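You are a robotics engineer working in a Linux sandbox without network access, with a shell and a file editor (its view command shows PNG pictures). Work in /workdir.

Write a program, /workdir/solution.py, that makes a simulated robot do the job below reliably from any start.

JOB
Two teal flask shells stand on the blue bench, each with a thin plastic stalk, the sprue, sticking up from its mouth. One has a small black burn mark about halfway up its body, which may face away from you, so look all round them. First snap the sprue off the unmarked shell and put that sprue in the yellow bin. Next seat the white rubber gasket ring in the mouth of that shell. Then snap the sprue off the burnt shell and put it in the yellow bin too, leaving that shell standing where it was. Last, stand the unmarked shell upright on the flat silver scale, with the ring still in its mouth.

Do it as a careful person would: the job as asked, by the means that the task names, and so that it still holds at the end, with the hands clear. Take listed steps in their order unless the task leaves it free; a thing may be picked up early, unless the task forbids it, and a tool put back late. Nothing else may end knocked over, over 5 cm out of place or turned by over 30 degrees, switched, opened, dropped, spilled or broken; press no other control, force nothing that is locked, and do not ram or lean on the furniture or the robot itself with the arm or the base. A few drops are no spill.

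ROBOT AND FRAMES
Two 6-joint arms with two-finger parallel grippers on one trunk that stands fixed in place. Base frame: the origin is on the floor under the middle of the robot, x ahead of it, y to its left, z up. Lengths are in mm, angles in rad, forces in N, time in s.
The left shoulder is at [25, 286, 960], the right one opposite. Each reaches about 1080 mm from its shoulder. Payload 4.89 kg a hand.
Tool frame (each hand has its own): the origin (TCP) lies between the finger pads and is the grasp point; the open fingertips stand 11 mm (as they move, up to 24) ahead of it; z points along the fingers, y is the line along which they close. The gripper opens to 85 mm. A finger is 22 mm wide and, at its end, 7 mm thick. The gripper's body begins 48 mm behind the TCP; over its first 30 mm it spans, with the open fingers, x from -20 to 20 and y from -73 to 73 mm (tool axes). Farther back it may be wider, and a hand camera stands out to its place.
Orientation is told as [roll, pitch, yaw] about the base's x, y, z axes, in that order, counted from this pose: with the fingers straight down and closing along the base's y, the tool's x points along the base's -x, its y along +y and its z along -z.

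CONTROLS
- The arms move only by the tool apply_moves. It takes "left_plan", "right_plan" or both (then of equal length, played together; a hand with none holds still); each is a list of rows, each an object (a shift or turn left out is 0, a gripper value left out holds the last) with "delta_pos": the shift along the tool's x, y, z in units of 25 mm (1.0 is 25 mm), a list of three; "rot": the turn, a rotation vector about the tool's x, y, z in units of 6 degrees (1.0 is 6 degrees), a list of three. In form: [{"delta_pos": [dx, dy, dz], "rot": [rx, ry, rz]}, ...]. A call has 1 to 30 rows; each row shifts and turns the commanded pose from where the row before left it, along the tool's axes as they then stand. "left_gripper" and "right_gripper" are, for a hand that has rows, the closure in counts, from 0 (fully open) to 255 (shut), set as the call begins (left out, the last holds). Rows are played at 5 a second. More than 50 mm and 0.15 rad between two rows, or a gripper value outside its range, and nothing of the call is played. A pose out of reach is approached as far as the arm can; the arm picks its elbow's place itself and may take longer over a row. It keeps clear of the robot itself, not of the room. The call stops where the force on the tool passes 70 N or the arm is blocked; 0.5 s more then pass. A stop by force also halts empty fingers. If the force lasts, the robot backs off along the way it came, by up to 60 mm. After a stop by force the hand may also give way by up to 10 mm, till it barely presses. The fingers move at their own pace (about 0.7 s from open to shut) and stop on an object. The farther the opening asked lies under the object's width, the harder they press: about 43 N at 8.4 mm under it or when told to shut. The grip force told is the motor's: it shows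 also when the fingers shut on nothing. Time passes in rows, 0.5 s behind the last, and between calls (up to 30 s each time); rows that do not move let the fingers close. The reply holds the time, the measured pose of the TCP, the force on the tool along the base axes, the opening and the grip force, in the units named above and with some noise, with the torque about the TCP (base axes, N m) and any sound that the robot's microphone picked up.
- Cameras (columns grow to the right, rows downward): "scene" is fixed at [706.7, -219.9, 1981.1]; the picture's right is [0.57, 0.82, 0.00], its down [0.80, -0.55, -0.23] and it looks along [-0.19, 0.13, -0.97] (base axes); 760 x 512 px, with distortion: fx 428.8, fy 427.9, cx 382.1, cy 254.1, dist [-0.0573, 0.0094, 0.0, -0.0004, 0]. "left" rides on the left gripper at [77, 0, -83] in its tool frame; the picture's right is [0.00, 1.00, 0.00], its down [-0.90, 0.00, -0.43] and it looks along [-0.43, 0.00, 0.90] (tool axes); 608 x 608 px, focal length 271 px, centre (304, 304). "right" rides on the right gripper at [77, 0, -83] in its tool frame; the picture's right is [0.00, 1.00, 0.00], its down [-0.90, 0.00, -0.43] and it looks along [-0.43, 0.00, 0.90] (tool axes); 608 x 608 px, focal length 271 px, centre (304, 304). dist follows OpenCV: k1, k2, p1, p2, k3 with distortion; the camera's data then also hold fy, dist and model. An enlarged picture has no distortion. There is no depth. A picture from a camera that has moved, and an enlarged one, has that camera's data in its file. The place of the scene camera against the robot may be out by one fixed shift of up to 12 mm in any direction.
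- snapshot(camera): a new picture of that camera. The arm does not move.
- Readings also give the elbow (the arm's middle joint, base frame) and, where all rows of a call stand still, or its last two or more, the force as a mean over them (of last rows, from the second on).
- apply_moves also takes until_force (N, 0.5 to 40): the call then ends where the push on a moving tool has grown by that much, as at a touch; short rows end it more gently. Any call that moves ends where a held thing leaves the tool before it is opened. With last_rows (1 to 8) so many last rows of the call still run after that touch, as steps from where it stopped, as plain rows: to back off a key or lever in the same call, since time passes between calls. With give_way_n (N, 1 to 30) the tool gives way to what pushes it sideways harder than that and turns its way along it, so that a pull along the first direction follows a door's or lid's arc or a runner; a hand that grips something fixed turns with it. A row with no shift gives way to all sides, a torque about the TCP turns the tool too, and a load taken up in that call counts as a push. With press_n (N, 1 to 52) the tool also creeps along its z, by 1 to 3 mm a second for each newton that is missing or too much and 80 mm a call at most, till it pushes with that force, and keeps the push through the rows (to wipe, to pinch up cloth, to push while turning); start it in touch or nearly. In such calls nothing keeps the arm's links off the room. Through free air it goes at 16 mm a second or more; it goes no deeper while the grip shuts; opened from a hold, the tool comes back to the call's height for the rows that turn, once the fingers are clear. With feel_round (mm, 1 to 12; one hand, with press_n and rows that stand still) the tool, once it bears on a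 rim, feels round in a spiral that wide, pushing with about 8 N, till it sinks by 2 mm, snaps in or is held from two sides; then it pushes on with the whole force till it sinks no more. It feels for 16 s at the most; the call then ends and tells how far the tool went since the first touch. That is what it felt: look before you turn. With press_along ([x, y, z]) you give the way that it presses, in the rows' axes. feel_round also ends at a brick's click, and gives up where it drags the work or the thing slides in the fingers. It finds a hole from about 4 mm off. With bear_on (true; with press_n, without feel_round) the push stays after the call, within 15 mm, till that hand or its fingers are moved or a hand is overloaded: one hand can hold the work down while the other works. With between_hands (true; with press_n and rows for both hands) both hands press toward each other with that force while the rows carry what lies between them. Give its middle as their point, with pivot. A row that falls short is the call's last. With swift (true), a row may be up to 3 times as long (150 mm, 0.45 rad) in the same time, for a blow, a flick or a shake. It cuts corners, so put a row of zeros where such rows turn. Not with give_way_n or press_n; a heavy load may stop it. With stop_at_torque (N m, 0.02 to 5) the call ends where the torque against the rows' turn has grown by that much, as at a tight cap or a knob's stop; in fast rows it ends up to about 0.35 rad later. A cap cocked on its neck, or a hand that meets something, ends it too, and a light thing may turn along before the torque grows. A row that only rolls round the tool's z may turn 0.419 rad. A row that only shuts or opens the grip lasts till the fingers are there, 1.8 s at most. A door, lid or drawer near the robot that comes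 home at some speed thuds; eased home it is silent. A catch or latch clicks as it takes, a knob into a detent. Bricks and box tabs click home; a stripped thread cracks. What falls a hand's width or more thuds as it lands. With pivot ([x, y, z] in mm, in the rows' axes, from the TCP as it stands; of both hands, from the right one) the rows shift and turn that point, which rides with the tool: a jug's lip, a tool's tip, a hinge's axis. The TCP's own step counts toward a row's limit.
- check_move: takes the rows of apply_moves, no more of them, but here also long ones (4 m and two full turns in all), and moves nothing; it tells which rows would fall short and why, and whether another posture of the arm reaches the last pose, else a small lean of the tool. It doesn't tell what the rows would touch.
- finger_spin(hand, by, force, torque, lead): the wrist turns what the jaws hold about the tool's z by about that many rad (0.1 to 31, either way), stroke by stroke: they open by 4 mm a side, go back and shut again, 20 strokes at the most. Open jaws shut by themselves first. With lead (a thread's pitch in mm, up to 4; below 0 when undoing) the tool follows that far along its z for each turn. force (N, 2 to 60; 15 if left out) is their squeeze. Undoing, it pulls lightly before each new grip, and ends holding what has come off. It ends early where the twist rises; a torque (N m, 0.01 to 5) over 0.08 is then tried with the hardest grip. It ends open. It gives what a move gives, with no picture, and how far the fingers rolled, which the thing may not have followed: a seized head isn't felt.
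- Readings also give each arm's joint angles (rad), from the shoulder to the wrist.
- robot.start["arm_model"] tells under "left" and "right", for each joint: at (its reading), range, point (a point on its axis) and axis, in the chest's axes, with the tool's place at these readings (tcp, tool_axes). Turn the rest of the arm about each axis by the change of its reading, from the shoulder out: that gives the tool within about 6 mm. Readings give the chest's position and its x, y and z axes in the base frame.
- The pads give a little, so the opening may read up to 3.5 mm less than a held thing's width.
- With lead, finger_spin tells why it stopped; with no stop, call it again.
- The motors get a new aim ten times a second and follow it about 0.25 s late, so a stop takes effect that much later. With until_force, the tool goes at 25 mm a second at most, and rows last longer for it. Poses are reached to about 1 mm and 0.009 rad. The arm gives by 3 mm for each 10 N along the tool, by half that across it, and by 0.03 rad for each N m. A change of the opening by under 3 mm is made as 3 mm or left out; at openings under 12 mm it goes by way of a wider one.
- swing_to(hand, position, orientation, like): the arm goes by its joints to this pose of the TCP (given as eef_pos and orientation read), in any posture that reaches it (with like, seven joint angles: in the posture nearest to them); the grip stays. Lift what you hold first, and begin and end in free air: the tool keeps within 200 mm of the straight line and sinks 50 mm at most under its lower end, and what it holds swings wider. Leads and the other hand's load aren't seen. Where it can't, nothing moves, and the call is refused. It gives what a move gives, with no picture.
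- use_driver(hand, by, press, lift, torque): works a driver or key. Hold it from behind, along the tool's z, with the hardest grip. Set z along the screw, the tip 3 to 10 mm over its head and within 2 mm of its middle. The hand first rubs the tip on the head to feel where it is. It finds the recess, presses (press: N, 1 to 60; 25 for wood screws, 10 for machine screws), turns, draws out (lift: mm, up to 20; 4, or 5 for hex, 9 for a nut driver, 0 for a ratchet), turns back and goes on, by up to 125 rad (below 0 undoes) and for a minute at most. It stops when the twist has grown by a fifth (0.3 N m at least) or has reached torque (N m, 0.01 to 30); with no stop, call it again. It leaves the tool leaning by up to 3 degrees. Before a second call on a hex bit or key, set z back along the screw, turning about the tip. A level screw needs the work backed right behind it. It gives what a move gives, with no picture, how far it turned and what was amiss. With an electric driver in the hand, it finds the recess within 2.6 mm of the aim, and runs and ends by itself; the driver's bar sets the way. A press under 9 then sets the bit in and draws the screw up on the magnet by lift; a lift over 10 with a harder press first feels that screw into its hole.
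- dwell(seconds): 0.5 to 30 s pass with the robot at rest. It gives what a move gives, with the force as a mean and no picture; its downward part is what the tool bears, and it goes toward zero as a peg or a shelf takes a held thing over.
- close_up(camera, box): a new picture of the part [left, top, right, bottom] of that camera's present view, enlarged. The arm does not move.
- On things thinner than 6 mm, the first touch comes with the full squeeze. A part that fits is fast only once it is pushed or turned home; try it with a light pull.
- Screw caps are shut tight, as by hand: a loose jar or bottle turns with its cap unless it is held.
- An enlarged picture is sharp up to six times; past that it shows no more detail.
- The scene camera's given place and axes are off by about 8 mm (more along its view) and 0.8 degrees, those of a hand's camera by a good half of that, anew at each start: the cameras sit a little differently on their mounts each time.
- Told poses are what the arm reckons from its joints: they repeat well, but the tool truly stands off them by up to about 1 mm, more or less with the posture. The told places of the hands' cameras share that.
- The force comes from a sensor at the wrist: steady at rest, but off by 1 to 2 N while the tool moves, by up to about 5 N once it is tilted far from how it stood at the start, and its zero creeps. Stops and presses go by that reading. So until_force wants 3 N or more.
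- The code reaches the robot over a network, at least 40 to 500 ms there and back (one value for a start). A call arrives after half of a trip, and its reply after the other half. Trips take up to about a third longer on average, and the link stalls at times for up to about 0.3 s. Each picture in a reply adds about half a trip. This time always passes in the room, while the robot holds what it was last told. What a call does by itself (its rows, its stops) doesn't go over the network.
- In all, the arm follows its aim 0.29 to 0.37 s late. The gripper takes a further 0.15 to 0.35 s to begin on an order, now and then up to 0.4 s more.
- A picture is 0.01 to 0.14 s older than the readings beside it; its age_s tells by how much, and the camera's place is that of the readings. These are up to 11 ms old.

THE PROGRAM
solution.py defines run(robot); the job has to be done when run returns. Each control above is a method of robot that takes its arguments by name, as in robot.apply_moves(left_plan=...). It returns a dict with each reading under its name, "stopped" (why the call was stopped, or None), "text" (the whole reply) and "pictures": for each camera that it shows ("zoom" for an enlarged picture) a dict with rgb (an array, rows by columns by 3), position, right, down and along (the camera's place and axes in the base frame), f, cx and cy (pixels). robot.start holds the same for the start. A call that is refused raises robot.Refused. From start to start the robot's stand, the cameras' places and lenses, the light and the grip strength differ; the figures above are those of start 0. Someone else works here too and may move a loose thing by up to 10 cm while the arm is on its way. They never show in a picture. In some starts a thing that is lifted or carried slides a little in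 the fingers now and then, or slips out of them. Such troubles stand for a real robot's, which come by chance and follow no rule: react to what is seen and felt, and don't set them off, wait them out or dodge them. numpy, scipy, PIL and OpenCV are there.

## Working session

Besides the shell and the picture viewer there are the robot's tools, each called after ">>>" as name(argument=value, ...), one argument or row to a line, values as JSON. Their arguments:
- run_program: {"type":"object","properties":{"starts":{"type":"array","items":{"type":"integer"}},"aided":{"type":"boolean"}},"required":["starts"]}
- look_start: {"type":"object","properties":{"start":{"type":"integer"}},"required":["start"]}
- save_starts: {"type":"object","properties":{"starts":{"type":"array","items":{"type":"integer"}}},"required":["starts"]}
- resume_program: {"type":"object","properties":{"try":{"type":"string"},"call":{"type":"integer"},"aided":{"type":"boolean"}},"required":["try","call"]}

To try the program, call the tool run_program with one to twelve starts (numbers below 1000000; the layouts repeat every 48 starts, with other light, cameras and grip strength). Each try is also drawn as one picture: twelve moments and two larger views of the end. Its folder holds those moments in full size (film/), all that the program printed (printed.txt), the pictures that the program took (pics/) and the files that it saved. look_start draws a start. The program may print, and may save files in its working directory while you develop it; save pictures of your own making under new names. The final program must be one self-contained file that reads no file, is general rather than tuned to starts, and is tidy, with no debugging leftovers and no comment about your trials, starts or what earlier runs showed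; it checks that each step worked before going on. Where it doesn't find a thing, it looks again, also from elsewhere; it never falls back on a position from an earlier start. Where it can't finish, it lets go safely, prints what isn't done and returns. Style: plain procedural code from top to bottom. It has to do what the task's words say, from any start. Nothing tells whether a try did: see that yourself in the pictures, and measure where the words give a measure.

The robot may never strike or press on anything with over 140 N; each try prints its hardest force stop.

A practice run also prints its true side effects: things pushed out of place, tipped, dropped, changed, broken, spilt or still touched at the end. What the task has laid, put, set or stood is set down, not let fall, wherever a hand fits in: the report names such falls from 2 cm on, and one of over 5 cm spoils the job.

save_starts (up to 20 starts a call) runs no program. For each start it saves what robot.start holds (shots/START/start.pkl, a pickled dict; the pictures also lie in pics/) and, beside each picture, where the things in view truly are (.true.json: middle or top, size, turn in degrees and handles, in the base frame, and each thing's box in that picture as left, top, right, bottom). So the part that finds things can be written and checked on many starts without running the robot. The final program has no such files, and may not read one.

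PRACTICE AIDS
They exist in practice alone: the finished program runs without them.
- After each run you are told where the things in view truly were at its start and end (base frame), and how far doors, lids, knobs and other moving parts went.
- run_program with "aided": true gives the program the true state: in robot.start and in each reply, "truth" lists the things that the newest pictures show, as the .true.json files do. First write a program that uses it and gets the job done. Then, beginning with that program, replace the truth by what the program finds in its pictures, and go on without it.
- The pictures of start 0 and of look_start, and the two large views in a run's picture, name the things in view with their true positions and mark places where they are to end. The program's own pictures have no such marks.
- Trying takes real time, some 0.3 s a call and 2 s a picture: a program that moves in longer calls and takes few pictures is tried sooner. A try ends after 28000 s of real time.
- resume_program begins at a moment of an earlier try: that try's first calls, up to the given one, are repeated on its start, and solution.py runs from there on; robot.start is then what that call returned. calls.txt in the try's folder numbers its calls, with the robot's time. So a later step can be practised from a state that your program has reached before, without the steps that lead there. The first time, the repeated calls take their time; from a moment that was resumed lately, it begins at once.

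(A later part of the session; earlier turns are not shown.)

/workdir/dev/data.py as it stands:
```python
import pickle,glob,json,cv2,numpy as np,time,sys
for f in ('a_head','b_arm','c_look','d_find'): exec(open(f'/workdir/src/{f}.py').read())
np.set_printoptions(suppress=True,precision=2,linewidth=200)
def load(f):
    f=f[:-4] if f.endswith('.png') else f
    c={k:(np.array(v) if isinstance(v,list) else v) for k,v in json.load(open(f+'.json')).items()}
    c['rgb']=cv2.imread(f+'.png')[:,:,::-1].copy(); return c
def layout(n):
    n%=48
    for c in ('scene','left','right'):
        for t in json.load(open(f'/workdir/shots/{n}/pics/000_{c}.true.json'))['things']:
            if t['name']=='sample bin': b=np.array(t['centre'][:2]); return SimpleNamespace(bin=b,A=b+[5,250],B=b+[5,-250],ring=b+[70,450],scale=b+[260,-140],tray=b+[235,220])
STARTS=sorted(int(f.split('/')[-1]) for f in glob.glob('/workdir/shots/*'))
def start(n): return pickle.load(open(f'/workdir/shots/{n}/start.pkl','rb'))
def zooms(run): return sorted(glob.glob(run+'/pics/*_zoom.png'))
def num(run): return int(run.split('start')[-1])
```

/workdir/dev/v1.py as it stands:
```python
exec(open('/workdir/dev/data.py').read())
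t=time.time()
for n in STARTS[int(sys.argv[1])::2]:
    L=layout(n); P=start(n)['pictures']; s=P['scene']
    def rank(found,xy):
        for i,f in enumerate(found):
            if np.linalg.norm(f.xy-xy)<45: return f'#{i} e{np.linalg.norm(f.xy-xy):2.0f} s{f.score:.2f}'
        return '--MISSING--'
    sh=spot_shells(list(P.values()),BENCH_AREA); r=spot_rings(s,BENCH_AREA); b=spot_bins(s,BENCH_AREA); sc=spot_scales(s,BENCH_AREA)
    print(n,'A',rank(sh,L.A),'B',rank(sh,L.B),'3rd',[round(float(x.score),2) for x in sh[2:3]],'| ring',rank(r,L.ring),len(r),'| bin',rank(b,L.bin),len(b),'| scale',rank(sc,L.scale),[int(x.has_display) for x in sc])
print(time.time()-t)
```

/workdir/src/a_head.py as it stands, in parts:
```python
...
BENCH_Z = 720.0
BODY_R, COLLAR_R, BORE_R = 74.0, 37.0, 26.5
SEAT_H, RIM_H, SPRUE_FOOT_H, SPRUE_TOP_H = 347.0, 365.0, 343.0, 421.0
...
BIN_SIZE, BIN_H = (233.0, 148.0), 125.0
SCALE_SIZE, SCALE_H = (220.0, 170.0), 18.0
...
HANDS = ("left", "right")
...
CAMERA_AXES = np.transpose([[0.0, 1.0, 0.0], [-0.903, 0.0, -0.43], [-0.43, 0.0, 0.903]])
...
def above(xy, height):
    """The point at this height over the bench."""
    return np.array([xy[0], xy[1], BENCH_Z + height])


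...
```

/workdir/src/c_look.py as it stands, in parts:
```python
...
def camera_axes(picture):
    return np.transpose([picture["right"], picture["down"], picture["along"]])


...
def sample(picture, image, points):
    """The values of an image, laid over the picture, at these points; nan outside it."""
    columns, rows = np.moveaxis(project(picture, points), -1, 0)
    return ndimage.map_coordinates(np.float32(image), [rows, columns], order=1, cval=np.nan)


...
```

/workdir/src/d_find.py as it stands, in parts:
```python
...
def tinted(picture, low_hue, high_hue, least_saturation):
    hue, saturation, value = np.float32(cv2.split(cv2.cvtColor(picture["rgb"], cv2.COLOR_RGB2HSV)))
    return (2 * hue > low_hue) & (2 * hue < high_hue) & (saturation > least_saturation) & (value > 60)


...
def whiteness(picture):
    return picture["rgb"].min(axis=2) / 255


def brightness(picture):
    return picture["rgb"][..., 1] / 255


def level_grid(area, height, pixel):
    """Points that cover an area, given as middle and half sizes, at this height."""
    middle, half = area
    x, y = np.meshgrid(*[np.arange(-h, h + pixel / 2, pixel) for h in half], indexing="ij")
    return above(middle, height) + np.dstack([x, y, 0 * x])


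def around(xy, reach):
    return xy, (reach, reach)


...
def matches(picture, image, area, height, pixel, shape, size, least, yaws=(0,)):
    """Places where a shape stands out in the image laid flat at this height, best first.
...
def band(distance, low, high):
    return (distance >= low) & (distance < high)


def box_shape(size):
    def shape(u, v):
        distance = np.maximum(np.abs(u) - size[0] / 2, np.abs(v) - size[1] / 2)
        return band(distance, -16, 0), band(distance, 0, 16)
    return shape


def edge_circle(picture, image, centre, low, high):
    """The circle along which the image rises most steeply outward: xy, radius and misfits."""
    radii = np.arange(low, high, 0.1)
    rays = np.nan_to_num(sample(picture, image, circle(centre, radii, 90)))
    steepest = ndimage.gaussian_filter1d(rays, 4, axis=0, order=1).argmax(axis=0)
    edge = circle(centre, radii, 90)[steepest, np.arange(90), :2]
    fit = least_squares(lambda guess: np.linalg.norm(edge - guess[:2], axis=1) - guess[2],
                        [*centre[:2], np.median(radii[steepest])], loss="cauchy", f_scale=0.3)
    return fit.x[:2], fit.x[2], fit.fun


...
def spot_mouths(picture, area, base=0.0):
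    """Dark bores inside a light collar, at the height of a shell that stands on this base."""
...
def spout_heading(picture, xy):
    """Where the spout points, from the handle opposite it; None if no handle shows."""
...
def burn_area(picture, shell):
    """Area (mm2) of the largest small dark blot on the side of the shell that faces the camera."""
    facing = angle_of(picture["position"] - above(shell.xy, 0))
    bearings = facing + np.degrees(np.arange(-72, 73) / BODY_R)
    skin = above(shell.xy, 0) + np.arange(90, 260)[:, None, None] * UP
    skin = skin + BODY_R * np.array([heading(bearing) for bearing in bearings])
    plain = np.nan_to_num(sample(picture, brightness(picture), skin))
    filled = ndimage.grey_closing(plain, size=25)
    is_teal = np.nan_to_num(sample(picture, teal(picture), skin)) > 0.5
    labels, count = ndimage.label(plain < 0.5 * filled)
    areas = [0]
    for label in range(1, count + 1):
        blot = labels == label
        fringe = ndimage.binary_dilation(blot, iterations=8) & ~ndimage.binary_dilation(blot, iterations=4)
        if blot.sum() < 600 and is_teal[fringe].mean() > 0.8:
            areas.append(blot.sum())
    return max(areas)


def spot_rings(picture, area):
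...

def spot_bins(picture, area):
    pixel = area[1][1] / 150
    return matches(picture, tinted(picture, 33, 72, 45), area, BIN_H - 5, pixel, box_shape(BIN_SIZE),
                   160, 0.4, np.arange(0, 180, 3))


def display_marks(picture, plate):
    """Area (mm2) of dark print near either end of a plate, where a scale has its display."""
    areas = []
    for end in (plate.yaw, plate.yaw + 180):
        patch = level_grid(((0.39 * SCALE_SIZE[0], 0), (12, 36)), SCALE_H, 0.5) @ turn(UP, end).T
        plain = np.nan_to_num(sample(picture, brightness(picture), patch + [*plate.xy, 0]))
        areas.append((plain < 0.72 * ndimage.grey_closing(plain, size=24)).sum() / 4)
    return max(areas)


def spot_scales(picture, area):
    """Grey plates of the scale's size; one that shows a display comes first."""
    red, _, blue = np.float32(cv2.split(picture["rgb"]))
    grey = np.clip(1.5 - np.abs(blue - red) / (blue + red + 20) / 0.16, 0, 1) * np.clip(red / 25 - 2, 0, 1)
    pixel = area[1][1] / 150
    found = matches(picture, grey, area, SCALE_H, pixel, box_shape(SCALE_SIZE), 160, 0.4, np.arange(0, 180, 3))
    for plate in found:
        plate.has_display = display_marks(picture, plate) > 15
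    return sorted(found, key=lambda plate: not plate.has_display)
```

View /workdir/dev/v.png

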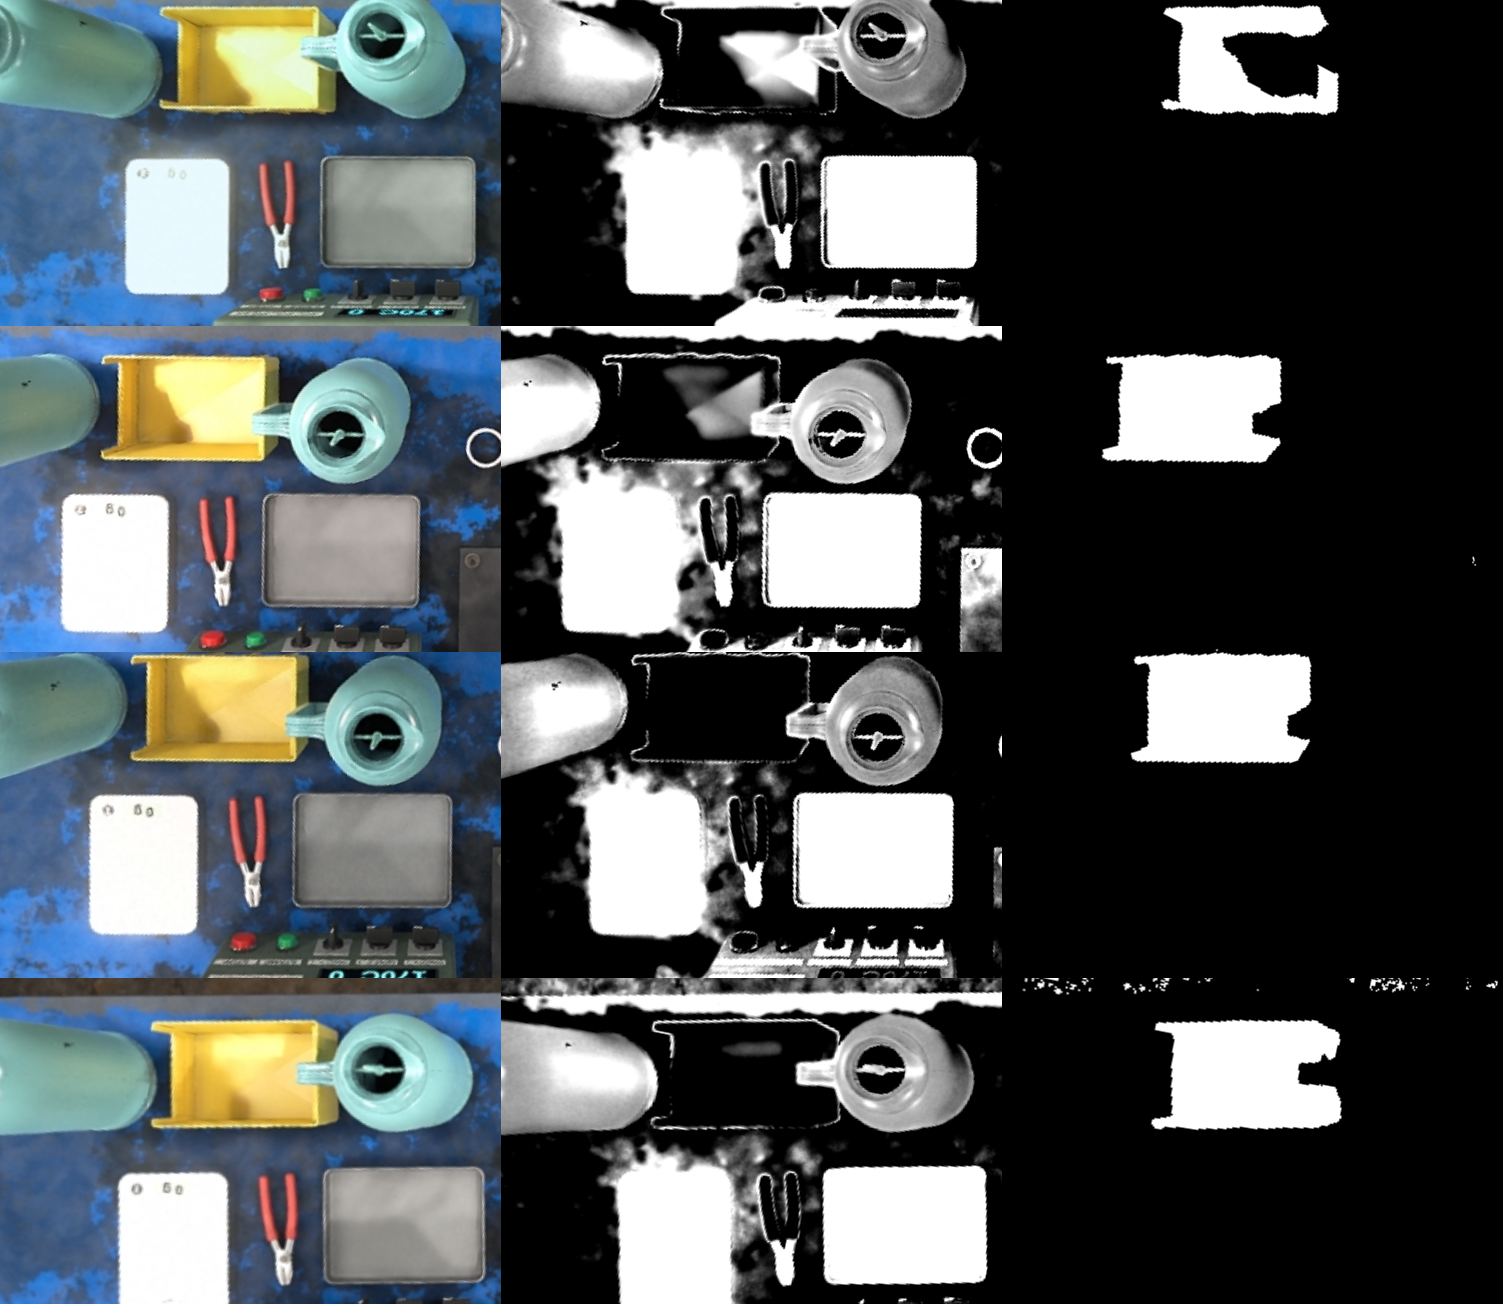

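```bash
cd /workdir && python3 - <<'E'
s=open('/workdir/src/d_find.py').read()
a=s.index('def spot_bins('); b=s.index('def display_marks(')
s=s[:a]+'''def spot_bins(picture, area):
    """Yellow outlines of the size of the bin's rim."""
    grid = level_grid(area, BIN_H, 1.5)
    yellow = ndimage.binary_opening(sample(picture, tinted(picture, 33, 72, 45), grid) > 0.5)
    labels, _ = ndimage.label(ndimage.binary_dilation(yellow, iterations=3))
    found = []
    for label in np.flatnonzero(np.bincount(labels[yellow], minlength=1) > 2500):
        xy, size, yaw = cv2.minAreaRect(np.float32(grid[yellow & (labels == label)][:, :2]))
        misfit = np.abs(np.sort(size)[::-1] - BIN_SIZE).max()
        if misfit < 70:
            found.append(SimpleNamespace(xy=np.array(xy), yaw=yaw + 90 * (size[0] < size[1]), misfit=misfit))
    return sorted(found, key=lambda tub: tub.misfit)


'''+s[b:]
a=s.index('def spot_scales(')
s=s[:a]+'''def spot_scales(picture, area):
    """Light grey plates of the scale's size; one that shows a display comes first."""
    pixel = area[1][1] / 160

    def shape(u, v):
        distance = np.maximum(np.abs(u) - SCALE_SIZE[0] / 2, np.abs(v) - SCALE_SIZE[1] / 2)
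        return band(distance, -4 * pixel, 0), band(distance, 0, 4 * pixel)

    red, _, blue = np.float32(cv2.split(picture["rgb"]))
    grey = np.clip(1.5 - 6 * np.abs(blue - red) / (blue + red + 20), 0, 1)
    image = 0.15 * grey + np.sqrt(whiteness(picture))
    found = matches(picture, image, area, SCALE_H, pixel, shape, 160, 0.15, np.arange(0, 180, 3))
    for plate in found:
        plate.marks = display_marks(picture, plate)
    return sorted(found, key=lambda plate: plate.marks < 15)
'''
a=s.index('def box_shape('); b=s.index('def edge_circle(')
s=s[:a]+s[b:]
open('/workdir/src/d_find.py','w').write(s)
E
sed -i "s/s{f.score:.2f}'/s{getattr(f,\"score\",getattr(f,\"misfit\",0)):.2f}'/; s/int(x.has_display)/int(x.marks)/; s/^    sh=spot_shells(list(P.values()),BENCH_AREA); r=spot_rings(s,BENCH_AREA); /    /; s/print(n,'A'.*len(r),/print(n,/" dev/v1.py
(python3 dev/v1.py 0 > /tmp/l.txt & python3 dev/v1.py 1 > /tmp/r.txt; wait); paste /tmp/l.txt /tmp/r.txt
cat > dev/v2.py <<'E'
exec(open('/workdir/dev/data.py').read())
def axes_to_tool(p): return camera_axes(p)@CAMERA_AXES.T
for run in sorted(glob.glob('/workdir/runs/018_*')):
    L=layout(num(run)); Z=[load(f) for f in zooms(run)]; F={h:[load(f) for f in sorted(glob.glob(run+f'/pics/*_{h}.png'))] for h in HANDS}
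    err={}
    print(run[-7:])
    for h,S,zi in (('left',L.A,0),('right',L.B,6)):
        m=[];sp=[]
        for k in (0,1):
            c=spot_mouths(F[h][1+k],around(S,150)); sp.append(spout_heading(F[h][1+k],c[0].xy))
            xy,r,res=edge_circle(Z[zi+k],brightness(Z[zi+k]),above(c[0].xy,SEAT_H),20,31); m.append((xy,r,axes_to_tool(Z[zi+k]),(np.abs(res)<.4).mean(),len(c),c[0].score))
        mid=(m[0][0]+m[1][0])/2; d=Z[zi]['position'][2]-BENCH_Z-SEAT_H; rr=(m[0][1]+m[1][1])/2
        err[h]=m[0][2].T@np.r_[m[0][0]-mid,d*(1-BORE_R/rr)]
        print('  ',h,'mid err',mid-S,'cam',err[h],'r',round(m[0][1],2),round(m[1][1],2),'inl',m[0][3].round(2),'n',m[0][4],round(m[0][5],2),'spout',sp)
    def fix(p,h): return {**p,'position':p['position']-axes_to_tool(p)@err[h]}
    sh=SimpleNamespace
    print('   burn',[int(burn_area(fix(Z[i],'left'),sh(xy=L.A))) for i in (2,3,4,5)],[int(burn_area(fix(Z[i],'right'),sh(xy=L.B))) for i in (8,9,10,11)])
    b=spot_bins(fix(F['left'][3],'left'),around(L.bin,260))[0]; print('   bin',b.xy-L.bin,round(b.yaw,1),round(b.misfit,1),end=' ')
    p=fix(Z[13],'left'); r=spot_rings(p,around(L.ring,60))[0]; xy,rad,res=edge_circle(p,-whiteness(p),above(r.xy,5),28.4,36); print('ring',r.xy-L.ring,round(r.score,2),xy-L.ring,round(rad,2))
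    for i,h,S in ((12,'left',L.A),(15,'left',L.B),(17,'right',L.A)):
        p=fix(Z[i],h); c=spot_mouths(p,around(S,30)); xy,r,res=edge_circle(p,brightness(p),above(c[0].xy,SEAT_H),20,31); print('   oblique',xy-S,round(r,1),(np.abs(res)<.4).mean().round(2),end='')
    p=fix(Z[14],'left'); c=spot_mouths(p,around(L.A,30)); xy,rad,res=edge_circle(p,-p['rgb'][...,0].astype(float),above(c[0].xy,354),28,36); print('\n   seated',xy-L.A,round(rad,2),np.percentile(res,[2,98]))
    for p in (fix(F['right'][3],'right'),fix(F['left'][3],'left'),fix(Z[16],'right')):
        print('   scale',[((s.xy-L.scale).round().tolist(),int(s.yaw),round(float(s.score),2),int(s.marks)) for s in spot_scales(p,around(L.scale+[0,100],330))])
E
python3 dev/v2.py
```

```text
0 | bin #0 e26 s15.50 1 | scale #0 e31 s0.35 [261, 53, 145, 179, 0]	1 | bin #0 e15 s8.22 1 | scale #0 e17 s0.39 [187, 75, 0, 0, 3]
2 | bin #0 e18 s11.00 3 | scale #0 e16 s0.38 [368, 107, 0, 0, 12]	3 | bin #0 e19 s41.93 1 | scale #0 e39 s0.44 [37, 85, 31, 77, 0]
4 | bin #0 e 6 s17.21 2 | scale #0 e14 s0.32 [177, 47, 89, 0, 0]	5 | bin #0 e17 s32.24 1 | scale #0 e30 s0.48 [197, 123, 85, 158, 0]
6 | bin #0 e21 s17.74 1 | scale #0 e25 s0.38 [229, 97, 180, 0, 0]	7 | bin #0 e28 s29.56 1 | scale #0 e27 s0.46 [17, 78, 90, 0, 1]
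8 | bin #0 e15 s9.50 1 | scale #0 e21 s0.41 [470, 41, 184, 189, 0]	9 | bin #0 e 8 s5.92 1 | scale #0 e 8 s0.41 [353, 19, 78, 116, 0]
10 | bin #0 e24 s5.00 1 | scale #0 e30 s0.41 [319, 118, 30, 0, 0]	11 | bin #0 e 5 s4.00 1 | scale #0 e 5 s0.47 [281, 873, 123, 0, 0]
12 | bin #0 e28 s13.00 2 | scale #0 e28 s0.31 [372, 0, 11, 1, 0]	13 | bin #0 e18 s22.00 2 | scale #2 e 9 s0.42 [58, 97, 0, 0, 0]
14 | bin #0 e11 s6.50 1 | scale #0 e14 s0.38 [353, 41, 46, 142, 0]	15 | bin #0 e27 s15.50 1 | scale #0 e32 s0.42 [240, 218, 70, 0, 0]
16 | bin #0 e 8 s9.16 1 | scale #0 e 8 s0.42 [350, 135, 124, 95, 0]	17 | bin #0 e 9 s8.50 1 | scale #0 e 9 s0.37 [349, 58, 110, 60, 0]
18 | bin #0 e28 s29.85 1 | scale #0 e25 s0.49 [36, 198, 104, 146, 0]	19 | bin #0 e25 s14.65 1 | scale #0 e25 s0.34 [351, 75, 0, 0, 0]
20 | bin #0 e 2 s13.00 1 | scale #0 e 6 s0.35 [412, 214, 0, 0, 4]	21 | bin #0 e15 s8.00 1 | scale #0 e13 s0.38 [363, 261, 104, 104, 0]
22 | bin #0 e29 s15.50 2 | scale #0 e40 s0.46 [64, 37, 17, 55, 0]	23 | bin #0 e13 s12.50 1 | scale #0 e14 s0.34 [370, 30, 119, 37, 0]
24 | bin #0 e 9 s7.19 1 | scale #0 e16 s0.41 [395, 129, 124, 25, 0]	25 | bin #0 e21 s14.55 1 | scale #0 e18 s0.36 [348, 121, 0, 0, 0]
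26 | bin #0 e29 s28.00 1 | scale #0 e36 s0.41 [140, 124, 151, 0]	27 | bin #0 e 2 s8.06 1 | scale #0 e 4 s0.36 [335, 58, 120, 127, 0]
28 | bin #0 e 6 s8.50 3 | scale #0 e12 s0.34 [282, 19, 0, 0, 0]	29 | bin #0 e 4 s11.00 1 | scale #0 e 4 s0.39 [405, 62, 46, 0, 0]
30 | bin #0 e15 s6.50 1 | scale #0 e18 s0.39 [333, 39, 0, 0, 0]	31 | bin #0 e 9 s15.50 3 | scale #2 e17 s0.44 [70, 94, 0, 0, 0]
32 | bin #0 e13 s8.50 3 | scale #0 e 8 s0.45 [300, 144, 71, 0, 6]	33 | bin #0 e20 s24.83 1 | scale #0 e25 s0.30 [427, 75, 21, 0, 8]
34 | bin #0 e13 s13.00 1 | scale #0 e 9 s0.41 [295, 55, 116, 0, 0]	35 | bin #0 e21 s19.00 4 | scale #3 e15 s0.44 [126, 32, 30, 0, 0]
36 | bin #0 e10 s6.50 1 | scale #0 e11 s0.46 [390, 107, 33, 194, 0]	37 | bin #0 e 5 s11.33 1 | scale #0 e10 s0.41 [62, 0, 3, 8, 0]
38 | bin #0 e12 s15.50 1 | scale #0 e 9 s0.35 [362, 175, 64, 0, 6]	39 | bin #0 e 3 s17.99 1 | scale #0 e 4 s0.31 [345, 54, 186, 0, 0]
40 | bin #0 e16 s11.98 1 | scale #0 e17 s0.36 [388, 89, 59, 50, 0]	41 | bin #0 e26 s13.82 2 | scale #0 e24 s0.33 [388, 48, 235, 70, 0]
42 | bin #0 e17 s14.05 1 | scale #0 e13 s0.30 [355, 0, 4, 0, 0]	43 | bin #0 e 9 s6.76 1 | scale #0 e 9 s0.39 [79, 55, 36, 24, 0]
44 | bin #0 e32 s10.73 1 | scale #0 e31 s0.41 [108, 51, 186, 19, 0]	45 | bin #0 e25 s18.50 3 | scale #0 e24 s0.28 [472, 34, 0, 0, 0]
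46 | bin #0 e 7 s17.10 2 | scale #0 e10 s0.25 [572, 65, 0, 0, 0]	47 | bin #0 e18 s16.69 1 | scale #0 e20 s0.31 [339, 499, 0, 0, 0]
48 | bin #0 e11 s18.50 1 | scale #0 e 8 s0.32 [227, 82, 33, 171, 0]	49 | bin #0 e35 s22.00 1 | scale #3 e24 s0.38 [1023, 167, 104, 0, 0]
101 | bin #0 e13 s7.00 1 | scale #0 e16 s0.45 [268, 301, 74, 214, 0]	777 | bin #0 e23 s14.50 1 | scale #0 e25 s0.51 [178, 84, 33, 0]
5003 | bin #0 e18 s11.50 1 | scale #0 e17 s0.29 [319, 31, 399, 0, 0]	90210 | bin #0 e 4 s10.19 3 | scale #0 e13 s0.43 [204, 184, 46, 78, 0]
314159 | bin #0 e 4 s12.50 1 | scale #0 e 8 s0.44 [338, 107, 203, 0, 0]	999983 | bin #0 e31 s25.70 1 | scale #0 e39 s0.39 [88, 99, 88, 0, 0]
17.027880668640137	15.359466552734375
_start1
   left mid err [-0.1   1.03] cam [ 1.23  0.37 -7.72] r 27.56 27.48 inl 0.97 n 1 0.53 spout [np.float64(90.0), np.float64(90.0)]
   right mid err [ 0.45 -0.67] cam [ 3.27 -2.05  3.4 ] r 26.02 26.14 inl 0.96 n 1 0.51 spout [np.float64(89.5), np.float64(89.5)]
   burn [0, 0, 6, 0] [0, 50, 0, 0]
   bin [2.5 2.5] 90.0 2.0 ring [0.  1.5] 0.64 [-0.05  1.34] 31.18
   oblique [-0.12 -0.89] 26.5 0.78   oblique [-0.01 -2.21] 26.8 0.96   oblique [0.23 1.54] 25.3 0.89
   seated [-0.47  1.45] 29.59 [-0.39  6.08]
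   scale [([0.0, -1.0], 0, 0.36, 306), ([221.0, 195.0], 147, 0.19, 116)]
   scale [([-311.0, -106.0], 45, 0.33, 41), ([-118.0, 88.0], 45, 0.25, 216), ([-29.0, 345.0], 90, 0.25, 0)]
   scale [([0.0, 1.0], 0, 0.35, 315), ([159.0, -26.0], 30, 0.16, 20)]
_start2
   left mid err [ 0.39 -0.49] cam [-2.2   6.09  3.31] r 26.08 26.09 inl 0.98 n 1 0.6 spout [np.float64(89.5), np.float64(89.5)]
   right mid err [-0.31  0.52] cam [  2.76  -6.28 -13.32] r 28.22 28.4 inl 0.92 n 1 0.41 spout [np.float64(89.0), np.float64(90.0)]
   burn [0, 0, 0, 0] [0, 0, 0, 0]
   bin [-1.42  2.29] 89.3 2.9 ring [0. 0.] 0.69 [ 0.1  -0.51] 31.14
   oblique [ 1.02 -2.14] 26.6 0.83   oblique [ 2.1  -1.27] 26.9 0.98   oblique [0.2  2.75] 25.1 0.98
   seated [ 0.48 -0.52] 29.5 [-0.91  6.79]
   scale [([-2.0, 1.0], 0, 0.31, 413), ([285.0, 79.0], 0, 0.23, 72), ([-295.0, 79.0], 0, 0.19, 0)]
   scale [([-311.0, -119.0], 45, 0.29, 42), ([-130.0, 63.0], 45, 0.28, 241), ([-33.0, 341.0], 90, 0.23, 0)]
   scale [([0.0, 1.0], 0, 0.29, 374), ([132.0, -92.0], 0, 0.18, 144), ([-126.0, -98.0], 78, 0.17, 289)]
_start3
   left mid err [0.58 0.62] cam [ 2.51 -3.51 -2.51] r 26.84 26.81 inl 0.98 n 1 0.58 spout [np.float64(90.0), np.float64(89.5)]
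   right mid err [-1.6  -0.14] cam [-2.12  2.17 -7.18] r 27.41 27.49 inl 0.98 n 1 0.46 spout [np.float64(89.5), np.float64(90.5)]
   burn [0, 0, 0, 0] [0, 7, 0, 0]
   bin [2.23 1.58] 89.3 4.0 ring [1.5 1.5] 0.7 [0.72 0.81] 31.39
   oblique [ 0.85 -1.28] 26.4 0.87   oblique [ 1.71 -1.51] 26.7 0.98   oblique [-2.11  1.37] 25.0 0.98
   seated [-0.87  0.32] 29.7 [-0.13  0.18]
   scale [([-4.0, 3.0], 0, 0.33, 407), ([-324.0, 133.0], 90, 0.16, 0)]
   scale [([-314.0, -108.0], 45, 0.36, 51), ([-120.0, 86.0], 45, 0.25, 103), ([-29.0, 341.0], 90, 0.26, 0)]
   scale [([-2.0, 3.0], 0, 0.32, 333), ([-155.0, -51.0], 165, 0.17, 46)]
_start4
   left mid err [-0.63 -0.49] cam [ 1.22  0.44 -4.5 ] r 27.09 27.08 inl 0.98 n 1 0.54 spout [np.float64(143.5), np.float64(-166.0)]
   right mid err [ 0.57 -0.22] cam [ 0.47 -0.62 -7.61] r 27.46 27.55 inl 0.96 n 1 0.43 spout [np.float64(89.5), np.float64(90.0)]
   burn [0, 0, 0, 0] [0, 0, 0, 0]
   bin [1.72 1.35] 89.0 3.0 ring [0. 0.] 0.71 [-0.52 -0.41] 31.33
   oblique [ 0.3  -2.34] 26.4 0.8   oblique [ 1.6  -1.62] 26.8 0.9   oblique [0.93 2.3 ] 25.4 0.93
   seated [-0.42 -0.18] 29.63 [-1.63  0.19]
   scale [([0.0, -1.0], 0, 0.28, 353), ([212.0, 79.0], 0, 0.25, 43), ([-142.0, 79.0], 0, 0.16, 60), ([-303.0, 79.0], 0, 0.28, 1)]
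   scale [([-311.0, -106.0], 45, 0.35, 110), ([-120.0, 84.0], 45, 0.25, 144), ([-27.0, 339.0], 90, 0.24, 0), ([-272.0, 201.0], 0, 0.19, 0)]
   scale [([0.0, -92.0], 0, 0.27, 20), ([4.0, 79.0], 0, 0.22, 74), ([-161.0, -92.0], 0, 0.17, 9), ([161.0, -92.0], 0, 0.16, 0)]
_start6
   left mid err [ 0.44 -0.19] cam [-3.65 -2.33 -2.21] r 26.79 26.78 inl 0.96 n 1 0.54 spout [np.float64(90.0), np.float64(90.0)]
   right mid err [-0.33  0.41] cam [-1.17  0.74 -5.72] r 27.22 27.28 inl 0.97 n 1 0.43 spout [np.float64(90.5), np.float64(90.5)]
   burn [0, 0, 0, 0] [0, 9, 0, 0]
   bin [1. 1.] 90.0 2.0 ring [0. 0.] 0.65 [ 0.47 -0.1 ] 31.18
   oblique [ 0.71 -2.32] 26.5 0.78   oblique [ 1.   -2.22] 26.8 0.96   oblique [0.77 2.64] 25.4 0.9
   seated [ 0.38 -0.19] 29.54 [-1.52  0.74]
   scale [([0.0, 1.0], 0, 0.35, 310), ([217.0, 187.0], 147, 0.2, 214)]
   scale [([-311.0, -117.0], 45, 0.29, 28), ([-111.0, 84.0], 45, 0.26, 186), ([-31.0, 343.0], 90, 0.24, 0)]
   scale [([0.0, 1.0], 0, 0.32, 367)]
_start7
   left mid err [ 0.28 -0.61] cam [-3.8  -0.86  2.16] r 26.25 26.21 inl 0.96 n 1 0.59 spout [np.float64(89.5), np.float64(90.0)]
   right mid err [0.08 0.18] cam [-3.93  1.1  -5.57] r 27.18 27.28 inl 0.96 n 1 0.46 spout [np.float64(90.0), np.float64(90.0)]
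   burn [0, 0, 0, 0] [0, 48, 0, 0]
   bin [0.25 1.75] 90.0 3.5 ring [ 0.  -1.5] 0.64 [ 0.66 -0.83] 31.31
   oblique [ 0.31 -2.09] 26.5 0.83   oblique [ 0.93 -1.85] 26.9 0.96   oblique [0.6  1.95] 25.5 0.89
   seated [ 0.85 -0.54] 29.61 [-0.14  6.32]
   scale [([0.0, -1.0], 0, 0.38, 314), ([285.0, 90.0], 0, 0.24, 160), ([-285.0, 88.0], 0, 0.19, 33)]
   scale [([-311.0, -121.0], 45, 0.28, 21), ([-111.0, 79.0], 45, 0.27, 99), ([-33.0, 343.0], 90, 0.23, 0)]
   scale [([0.0, 1.0], 0, 0.35, 363), ([-132.0, -90.0], 0, 0.18, 75), ([134.0, -88.0], 0, 0.16, 41)]
```

```bash
cd /workdir && ls && cat src/a_head.py src/b_arm.py
```

```text
dev
pics
runs
shots
solution.py
src
start0
"""Trim two flask shells, seat a gasket in the unmarked one and stand it on the scale.

Lengths are in mm and in the base frame; angles are in degrees unless said otherwise.
A pose is a pair (position, rotation matrix whose columns are the tool's axes).
"""
import itertools
from types import SimpleNamespace

import cv2
import numpy as np
from scipy import ndimage
from scipy.optimize import least_squares
from scipy.spatial.transform import Rotation

# The bench and the things on it; their heights count from the bench top.
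BENCH_Z = 720.0
BODY_R, COLLAR_R, BORE_R = 74.0, 37.0, 26.5
SEAT_H, RIM_H, SPRUE_FOOT_H, SPRUE_TOP_H = 347.0, 365.0, 343.0, 421.0
BODY_PROFILE = [(0, 75), (240, 73), (280, 69), (305, 58), (315, 50), (327, 50), (330, 37), (365, 37)]
BENCH_AREA = (750.0, 0.0), (330.0, 720.0)
RING_OUT_R, RING_IN_R, RING_H = 31.5, 25.3, 7.0
BIN_SIZE, BIN_H = (233.0, 148.0), 125.0
SCALE_SIZE, SCALE_H = (220.0, 170.0), 18.0

# The robot.
HANDS = ("left", "right")
JOINTS = [0, 1, 3, 4, 5, 6]
FINGERS_DOWN = np.diag([-1.0, 1.0, -1.0])
CAMERA_IN_TOOL = np.array([77.0, 0.0, -83.0])
CAMERA_AXES = np.transpose([[0.0, 1.0, 0.0], [-0.903, 0.0, -0.43], [-0.43, 0.0, 0.903]])
FULL_OPEN = 85.0
TRAVEL_Z = BENCH_Z + SPRUE_TOP_H + 90
STILL_ROW = {"delta_pos": [0.0, 0.0, 0.0], "rot": [0.0, 0.0, 0.0]}
UP = np.array([0.0, 0.0, 1.0])


class CannotFinish(Exception):
    """A step has failed and there is nothing left to try."""


# ---------------------------------------------------------------- geometry

def heading(angle):
    """Level unit vector at this angle from the base's x."""
    return np.array([np.cos(np.radians(angle)), np.sin(np.radians(angle)), 0.0])


def angle_of(vector):
    return np.degrees(np.arctan2(vector[1], vector[0]))


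def above(xy, height):
    """The point at this height over the bench."""
    return np.array([xy[0], xy[1], BENCH_Z + height])


def turn(axis, angle):
    return Rotation.from_rotvec(np.asarray(axis) * np.radians(angle)).as_matrix()


def turn_between(start, end):
    """Rotation vector (rad), in the axes of start, that leads to end."""
    return Rotation.from_matrix(start.T @ end).as_rotvec()


def attitude(yaw, lean=0.0, toward=0.0):
    """Fingers down and turned by yaw, then leant so that they point toward a heading."""
    return turn(heading(toward - 90), lean) @ turn(UP, yaw) @ FINGERS_DOWN


def swung(pose, pivot, axis, angle):
    """The pose turned about an axis through the pivot."""
    rotation = turn(axis, angle)
    return pivot + rotation @ (pose[0] - pivot), rotation @ pose[1]


def shifted(pose, shift):
    return pose[0] + shift, pose[1]


def straight(start, end, step=40.0):
    """Poses along the straight way from start (left out) to end, each within a row of the last."""
    shift, spin = end[0] - start[0], turn_between(start[1], end[1])
    count = int(np.ceil(max(np.linalg.norm(shift) / step, np.linalg.norm(spin) / (step / 300), 1)))
    return [(start[0] + shift * t, start[1] @ Rotation.from_rotvec(spin * t).as_matrix())
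            for t in np.arange(1, count + 1) / count]


def tip_reach(opening):
    """How far the fingertips stand ahead of the TCP at this opening."""
    return 24.0 - 13.0 * (opening / FULL_OPEN) ** 2.6


# ---------------------------------------------------------------- arm model and clearance

def forward(cell, hand, joints):
    """Tool pose, and each joint's point and axis, at these joint angles (rad)."""
    model = cell.arms[hand]
    rotation, origin = cell.chest_axes, cell.chest
    points, axes = [], []
    for j in JOINTS:
        point, axis = np.array(model["point"][j]), np.array(model["axis"][j])
        points.append(rotation @ point + origin)
        axes.append(rotation @ axis)
        step = cv2.Rodrigues(axis * (joints[j] - model["at"][j]))[0]
        origin, rotation = origin + rotation @ (point - step @ point), rotation @ step
    pose = rotation @ model["tcp"] + origin, rotation @ np.transpose(model["tool_axes"])
    return pose, np.array(points), np.array(axes)


def inverse(cell, hand, pose, seed=None):
    """Joint angles for the pose, well away from limits and singular postures; else None."""
    model = cell.arms[hand]
    joints = np.array(model["at"] if seed is None else seed, float)
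    low, high = np.transpose(model["range"]) + [[0.1], [-0.1]]
    low[[3, 5]], high[[3, 5]] = (0.3, 0.35), (2.5, 2.8)
    for _ in range(40):
        (position, rotation), points, axes = forward(cell, hand, joints)
        error = np.r_[(pose[0] - position) / 300, rotation @ turn_between(rotation, pose[1])]
        if np.linalg.norm(error) < 1e-3:
            if seed is None:
                joints[6] = (joints[6] + np.pi) % (2 * np.pi) - np.pi
            return joints if low[6] < joints[6] < high[6] else None
        jacobian = np.vstack([np.cross(axes, position - points).T / 300, axes.T])
        step = jacobian.T @ np.linalg.solve(jacobian @ jacobian.T + 1e-3 * np.eye(6), error)
        joints[JOINTS] += step / max(1.0, np.abs(step[:5]).max() / 0.3, abs(step[5]))
        joints[JOINTS[:5]] = np.clip(joints, low, high)[JOINTS[:5]]
    return None


def arm_balls(cell, hand, joints, opening):
    """Rows of (x, y, z, radius) that cover the arm, the gripper's body and the camera."""
    (position, rotation), points, axes = forward(cell, hand, joints)
    elbow, wrist_1, wrist_2, flange = points[2:]
    wrist_3 = flange - rotation[:, 2] * 100
    links = [(elbow, wrist_1, 45, 9), (wrist_1 + 0.15 * (wrist_1 - wrist_2), wrist_2, 44, 4),
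             (wrist_2 + 0.2 * (wrist_2 - wrist_3), wrist_3, 44, 4),
             (wrist_3 - rotation[:, 2] * 20, position - rotation[:, 2] * 105, 42, 5)]
    balls = [np.c_[np.linspace(a, b, count), np.full(count, radius)] for a, b, radius, count in links]
    knuckle = 43 + 10 * opening / FULL_OPEN
    gripper = np.array([[0, 0, -75, 28], [0, knuckle, -62, 22], [0, -knuckle, -62, 22],
                        [0, knuckle - 12, -38, 20], [0, 12 - knuckle, -38, 20],
                        [*CAMERA_IN_TOOL, 24], [55, 0, -105, 24]], float)
    gripper[:, :3] = gripper[:, :3] @ rotation.T + position
    return np.vstack(balls + [gripper])


def box_distance(excess):
    """Signed distance from a solid, given by how much each coordinate exceeds its bounds."""
    return np.linalg.norm(np.maximum(excess, 0), axis=-1) + np.minimum(excess.max(axis=-1), 0)


def shell_distance(shell, points):
    local = (points - above(shell.xy, 0)) @ turn(UP, shell.spout)
    radius, height = np.hypot(local[:, 0], local[:, 1]), local[:, 2]
    drums = [(BODY_R + 2, 285), (62, 310), (51, 328), (COLLAR_R, RIM_H)]
    if shell.has_sprue:
        drums.append((5, SPRUE_TOP_H))
    boxes = [((-100, 0, 188), (28, 15, 84)), ((40, 0, 357), (13, 20, 8))]
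    parts = [box_distance(np.c_[radius - r, height - top]) for r, top in drums]
    parts += [box_distance(np.abs(local - middle) - half) for middle, half in boxes]
    return np.min(parts, axis=0)


def bin_distance(tub, points):
    local = (points - above(tub.xy, 0)) @ turn(UP, tub.yaw)
    wall = box_distance(np.abs(local[:, :2]) - np.array(BIN_SIZE) / 2 + 4)
    return box_distance(np.c_[np.abs(wall) - 4, local[:, 2] - BIN_H])


def gap(cell, hand, balls):
    """Least distance of a hand's balls from the bench, the bin, the shells and the other arm."""
    points = balls[:, :3]
    parts = [points[:, 2] - BENCH_Z] + [shell_distance(shell, points) for shell in cell.shells]
    other = cell.standing[HANDS[hand == "left"]]
    parts.append((np.linalg.norm(points[:, None] - other[:, :3], axis=2) - other[:, 3]).min(axis=1))
    if cell.bin is not None:
        parts.append(bin_distance(cell.bin, points))
    return (np.min(parts, axis=0) - balls[:, 3]).min()


def clearance(cell, hand, poses, opening=FULL_OPEN, seed=None):
    """Least clearance of the arm over a run of poses; -inf if it cannot follow them."""
    least = np.inf
    for pose in poses:
        seed = inverse(cell, hand, pose, seed)
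        if seed is None:
            return -np.inf
        least = min(least, gap(cell, hand, arm_balls(cell, hand, seed, opening)))
    return least


def overhead(cell, hand, pose, seed=None):
    """The pose lifted to travelling height, leant outward if the reach calls for it."""
    position = np.r_[pose[0][:2], max(pose[0][2], TRAVEL_Z)]
    outward = angle_of(position - cell.shoulder[hand])
    for lean in (0, 10, 20, 30, 40):
        lifted = position, turn(heading(outward - 90), lean) @ pose[1]
        if inverse(cell, hand, lifted, seed) is not None:
            return lifted
    return None


def way_down(cell, hand, pose, rise):
    """Poses from travelling height to the pose, of which the last rise mm are plumb."""
    near = shifted(pose, rise * UP)
    top = overhead(cell, hand, near)
    if top is None:
        return None
    return [top] + straight(top, near) + straight(near, pose)


def best_pose(cell, hand, options, rise, opening, enough=25.0):
    """Of (pose, cost) options, the one that best trades its cost against clearance."""
    best, best_score = None, -np.inf
    for pose, cost in sorted(options, key=lambda option: option[1]):
        if enough - cost <= best_score:
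            break
        room = clearance(cell, hand, [pose], opening)
        if room < 3 or min(room, enough) - cost <= best_score:
            continue
        way = way_down(cell, hand, pose, rise)
        room = clearance(cell, hand, way, opening) if way else -np.inf
        if room >= 3 and min(room, enough) - cost > best_score:
            best, best_score = pose, min(room, enough) - cost
    return best


# ---------------------------------------------------------------- moving

def tool_pose(cell, hand):
    rotation = Rotation.from_euler("xyz", cell.reading[hand + "_orientation"]).as_matrix()
    return np.array(cell.reading[hand + "_eef_pos"], float), rotation @ FINGERS_DOWN


def joints_of(cell, hand):
    return np.array(cell.reading[hand + "_joint angles"], float)


def opening_of(cell, hand):
    return cell.reading[hand + "_gripper_width"]


def play(cell, hand, poses, opening=None, in_touch=False, **options):
    """Lead the hand through the poses; returns the reply's text, and why it stopped if it did.

    Rows count from the commanded pose, so that is tracked, and tied to the measured one
    whenever the hand is free.
    """
    rows, last = [], cell.commanded[hand]
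    for pose in poses:
        rows.append({"delta_pos": (last[1].T @ (pose[0] - last[0]) / 25).tolist(),
                     "rot": (turn_between(last[1], pose[1]) / np.radians(6)).tolist()})
        last = pose
    if opening is not None:
        options[hand + "_gripper"] = int(round(255 * (1 - opening / FULL_OPEN)))
    text, stopped = "", None
    for first in range(0, len(rows), 30):
        cell.reading = cell.robot.apply_moves(**{hand + "_plan": rows[first:first + 30]}, **options)
        text, stopped = text + cell.reading["text"], cell.reading["stopped"]
        if stopped:
            break
    if stopped or not in_touch:
        position, rotation = tool_pose(cell, hand)
        error = turn_between(last[1], rotation)
        trust = 1.0 if np.linalg.norm(error) > 0.02 else 0.3
        last = position, last[1] @ Rotation.from_rotvec(error * trust).as_matrix()
    cell.commanded[hand] = last
    cell.standing[hand] = arm_balls(cell, hand, joints_of(cell, hand), opening_of(cell, hand))
    return text, stopped


def move(cell, hand, pose, step=40.0, rest=0, **options):
    """Go straight to the pose and stay there for some rows."""
    return play(cell, hand, straight(cell.commanded[hand], pose, step) + [pose] * rest, **options)


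def settle(cell, hand, pose, tolerance=0.6):
    """Take out what is left of the position error."""
    for _ in range(3):
        if np.linalg.norm(tool_pose(cell, hand)[0] - pose[0]) < tolerance:
            return
        move(cell, hand, pose, rest=1)


def set_jaws(cell, hand, opening, **options):
    return play(cell, hand, [cell.commanded[hand]], opening=opening, **options)


def steady_force(cell, hand):
    cell.reading = cell.robot.dwell(seconds=0.8)
    return np.array(cell.reading[hand + "_ft_force"])


def by_joints(cell, hand, start, end, step):
    """Poses along the even turn of the joints from one pose to another."""
    first, last = inverse(cell, hand, start), inverse(cell, hand, end)
    if first is None or last is None:
        return straight(start, end, step)
    marks = [forward(cell, hand, joints)[0] for joints in np.linspace(first, last, 60)]
    poses, last_kept = [], start
    for mark, following in zip(marks[1:], marks[2:]):
        if len(straight(last_kept, following, step)) > 1:
            poses += straight(last_kept, mark, step)
            last_kept = mark
    return poses + straight(last_kept, end, step)


def travel(cell, hand, pose, rise=0.0, step=40.0, opening=None):
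    """Go to the pose over the top of things, or directly where there is ample room."""
    start = cell.commanded[hand]
    poses = by_joints(cell, hand, start, pose, step)
    fingers = np.array([[*position, 70.0] for position, _ in poses])
    if min(gap(cell, hand, fingers), clearance(cell, hand, poses[::2]) - 40) < 0:
        top, down = overhead(cell, hand, start), way_down(cell, hand, pose, rise)
        if top is None or down is None:
            raise CannotFinish("a place is out of reach")
        poses = straight(start, top, step) + by_joints(cell, hand, top, down[0], step)
        for mark in down[1:]:
            poses += straight(poses[-1], mark, step)
    _, stopped = play(cell, hand, poses, opening=opening)
    if stopped and "force" in stopped:
        raise CannotFinish("the arm met something on its way")
    settle(cell, hand, pose, tolerance=3.0)
    return stopped


def park(cell, hand):
    """Draw the hand back to its own side, clear of the bench and of the other arm."""
    shoulder = cell.shoulder[hand]
    travel(cell, hand, (np.array([340.0, 1.3 * shoulder[1], TRAVEL_Z + 60]), attitude(0)))
    cell.parked.add(hand)


def take_turn(cell, hand):
    """Let this hand have the bench to itself."""
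    for other in HANDS:
        if other != hand and other not in cell.parked:
            park(cell, other)
    cell.parked.discard(hand)


def new_cell(robot):
    """All that the steps know and share."""
    start = robot.start
    cell = SimpleNamespace(robot=robot, reading=start, arms=start["arm_model"],
                           chest=np.array(start["chest position"]),
                           chest_axes=np.transpose(start["chest axes"]),
                           shells=[], bin=None, parked=set(), done=[],
                           camera_error={hand: np.zeros(3) for hand in HANDS})
    cell.commanded = {hand: tool_pose(cell, hand) for hand in HANDS}
    cell.shoulder = {hand: forward(cell, hand, joints_of(cell, hand))[1][0] for hand in HANDS}
    cell.standing = {hand: arm_balls(cell, hand, joints_of(cell, hand), FULL_OPEN) for hand in HANDS}
    return cell
```

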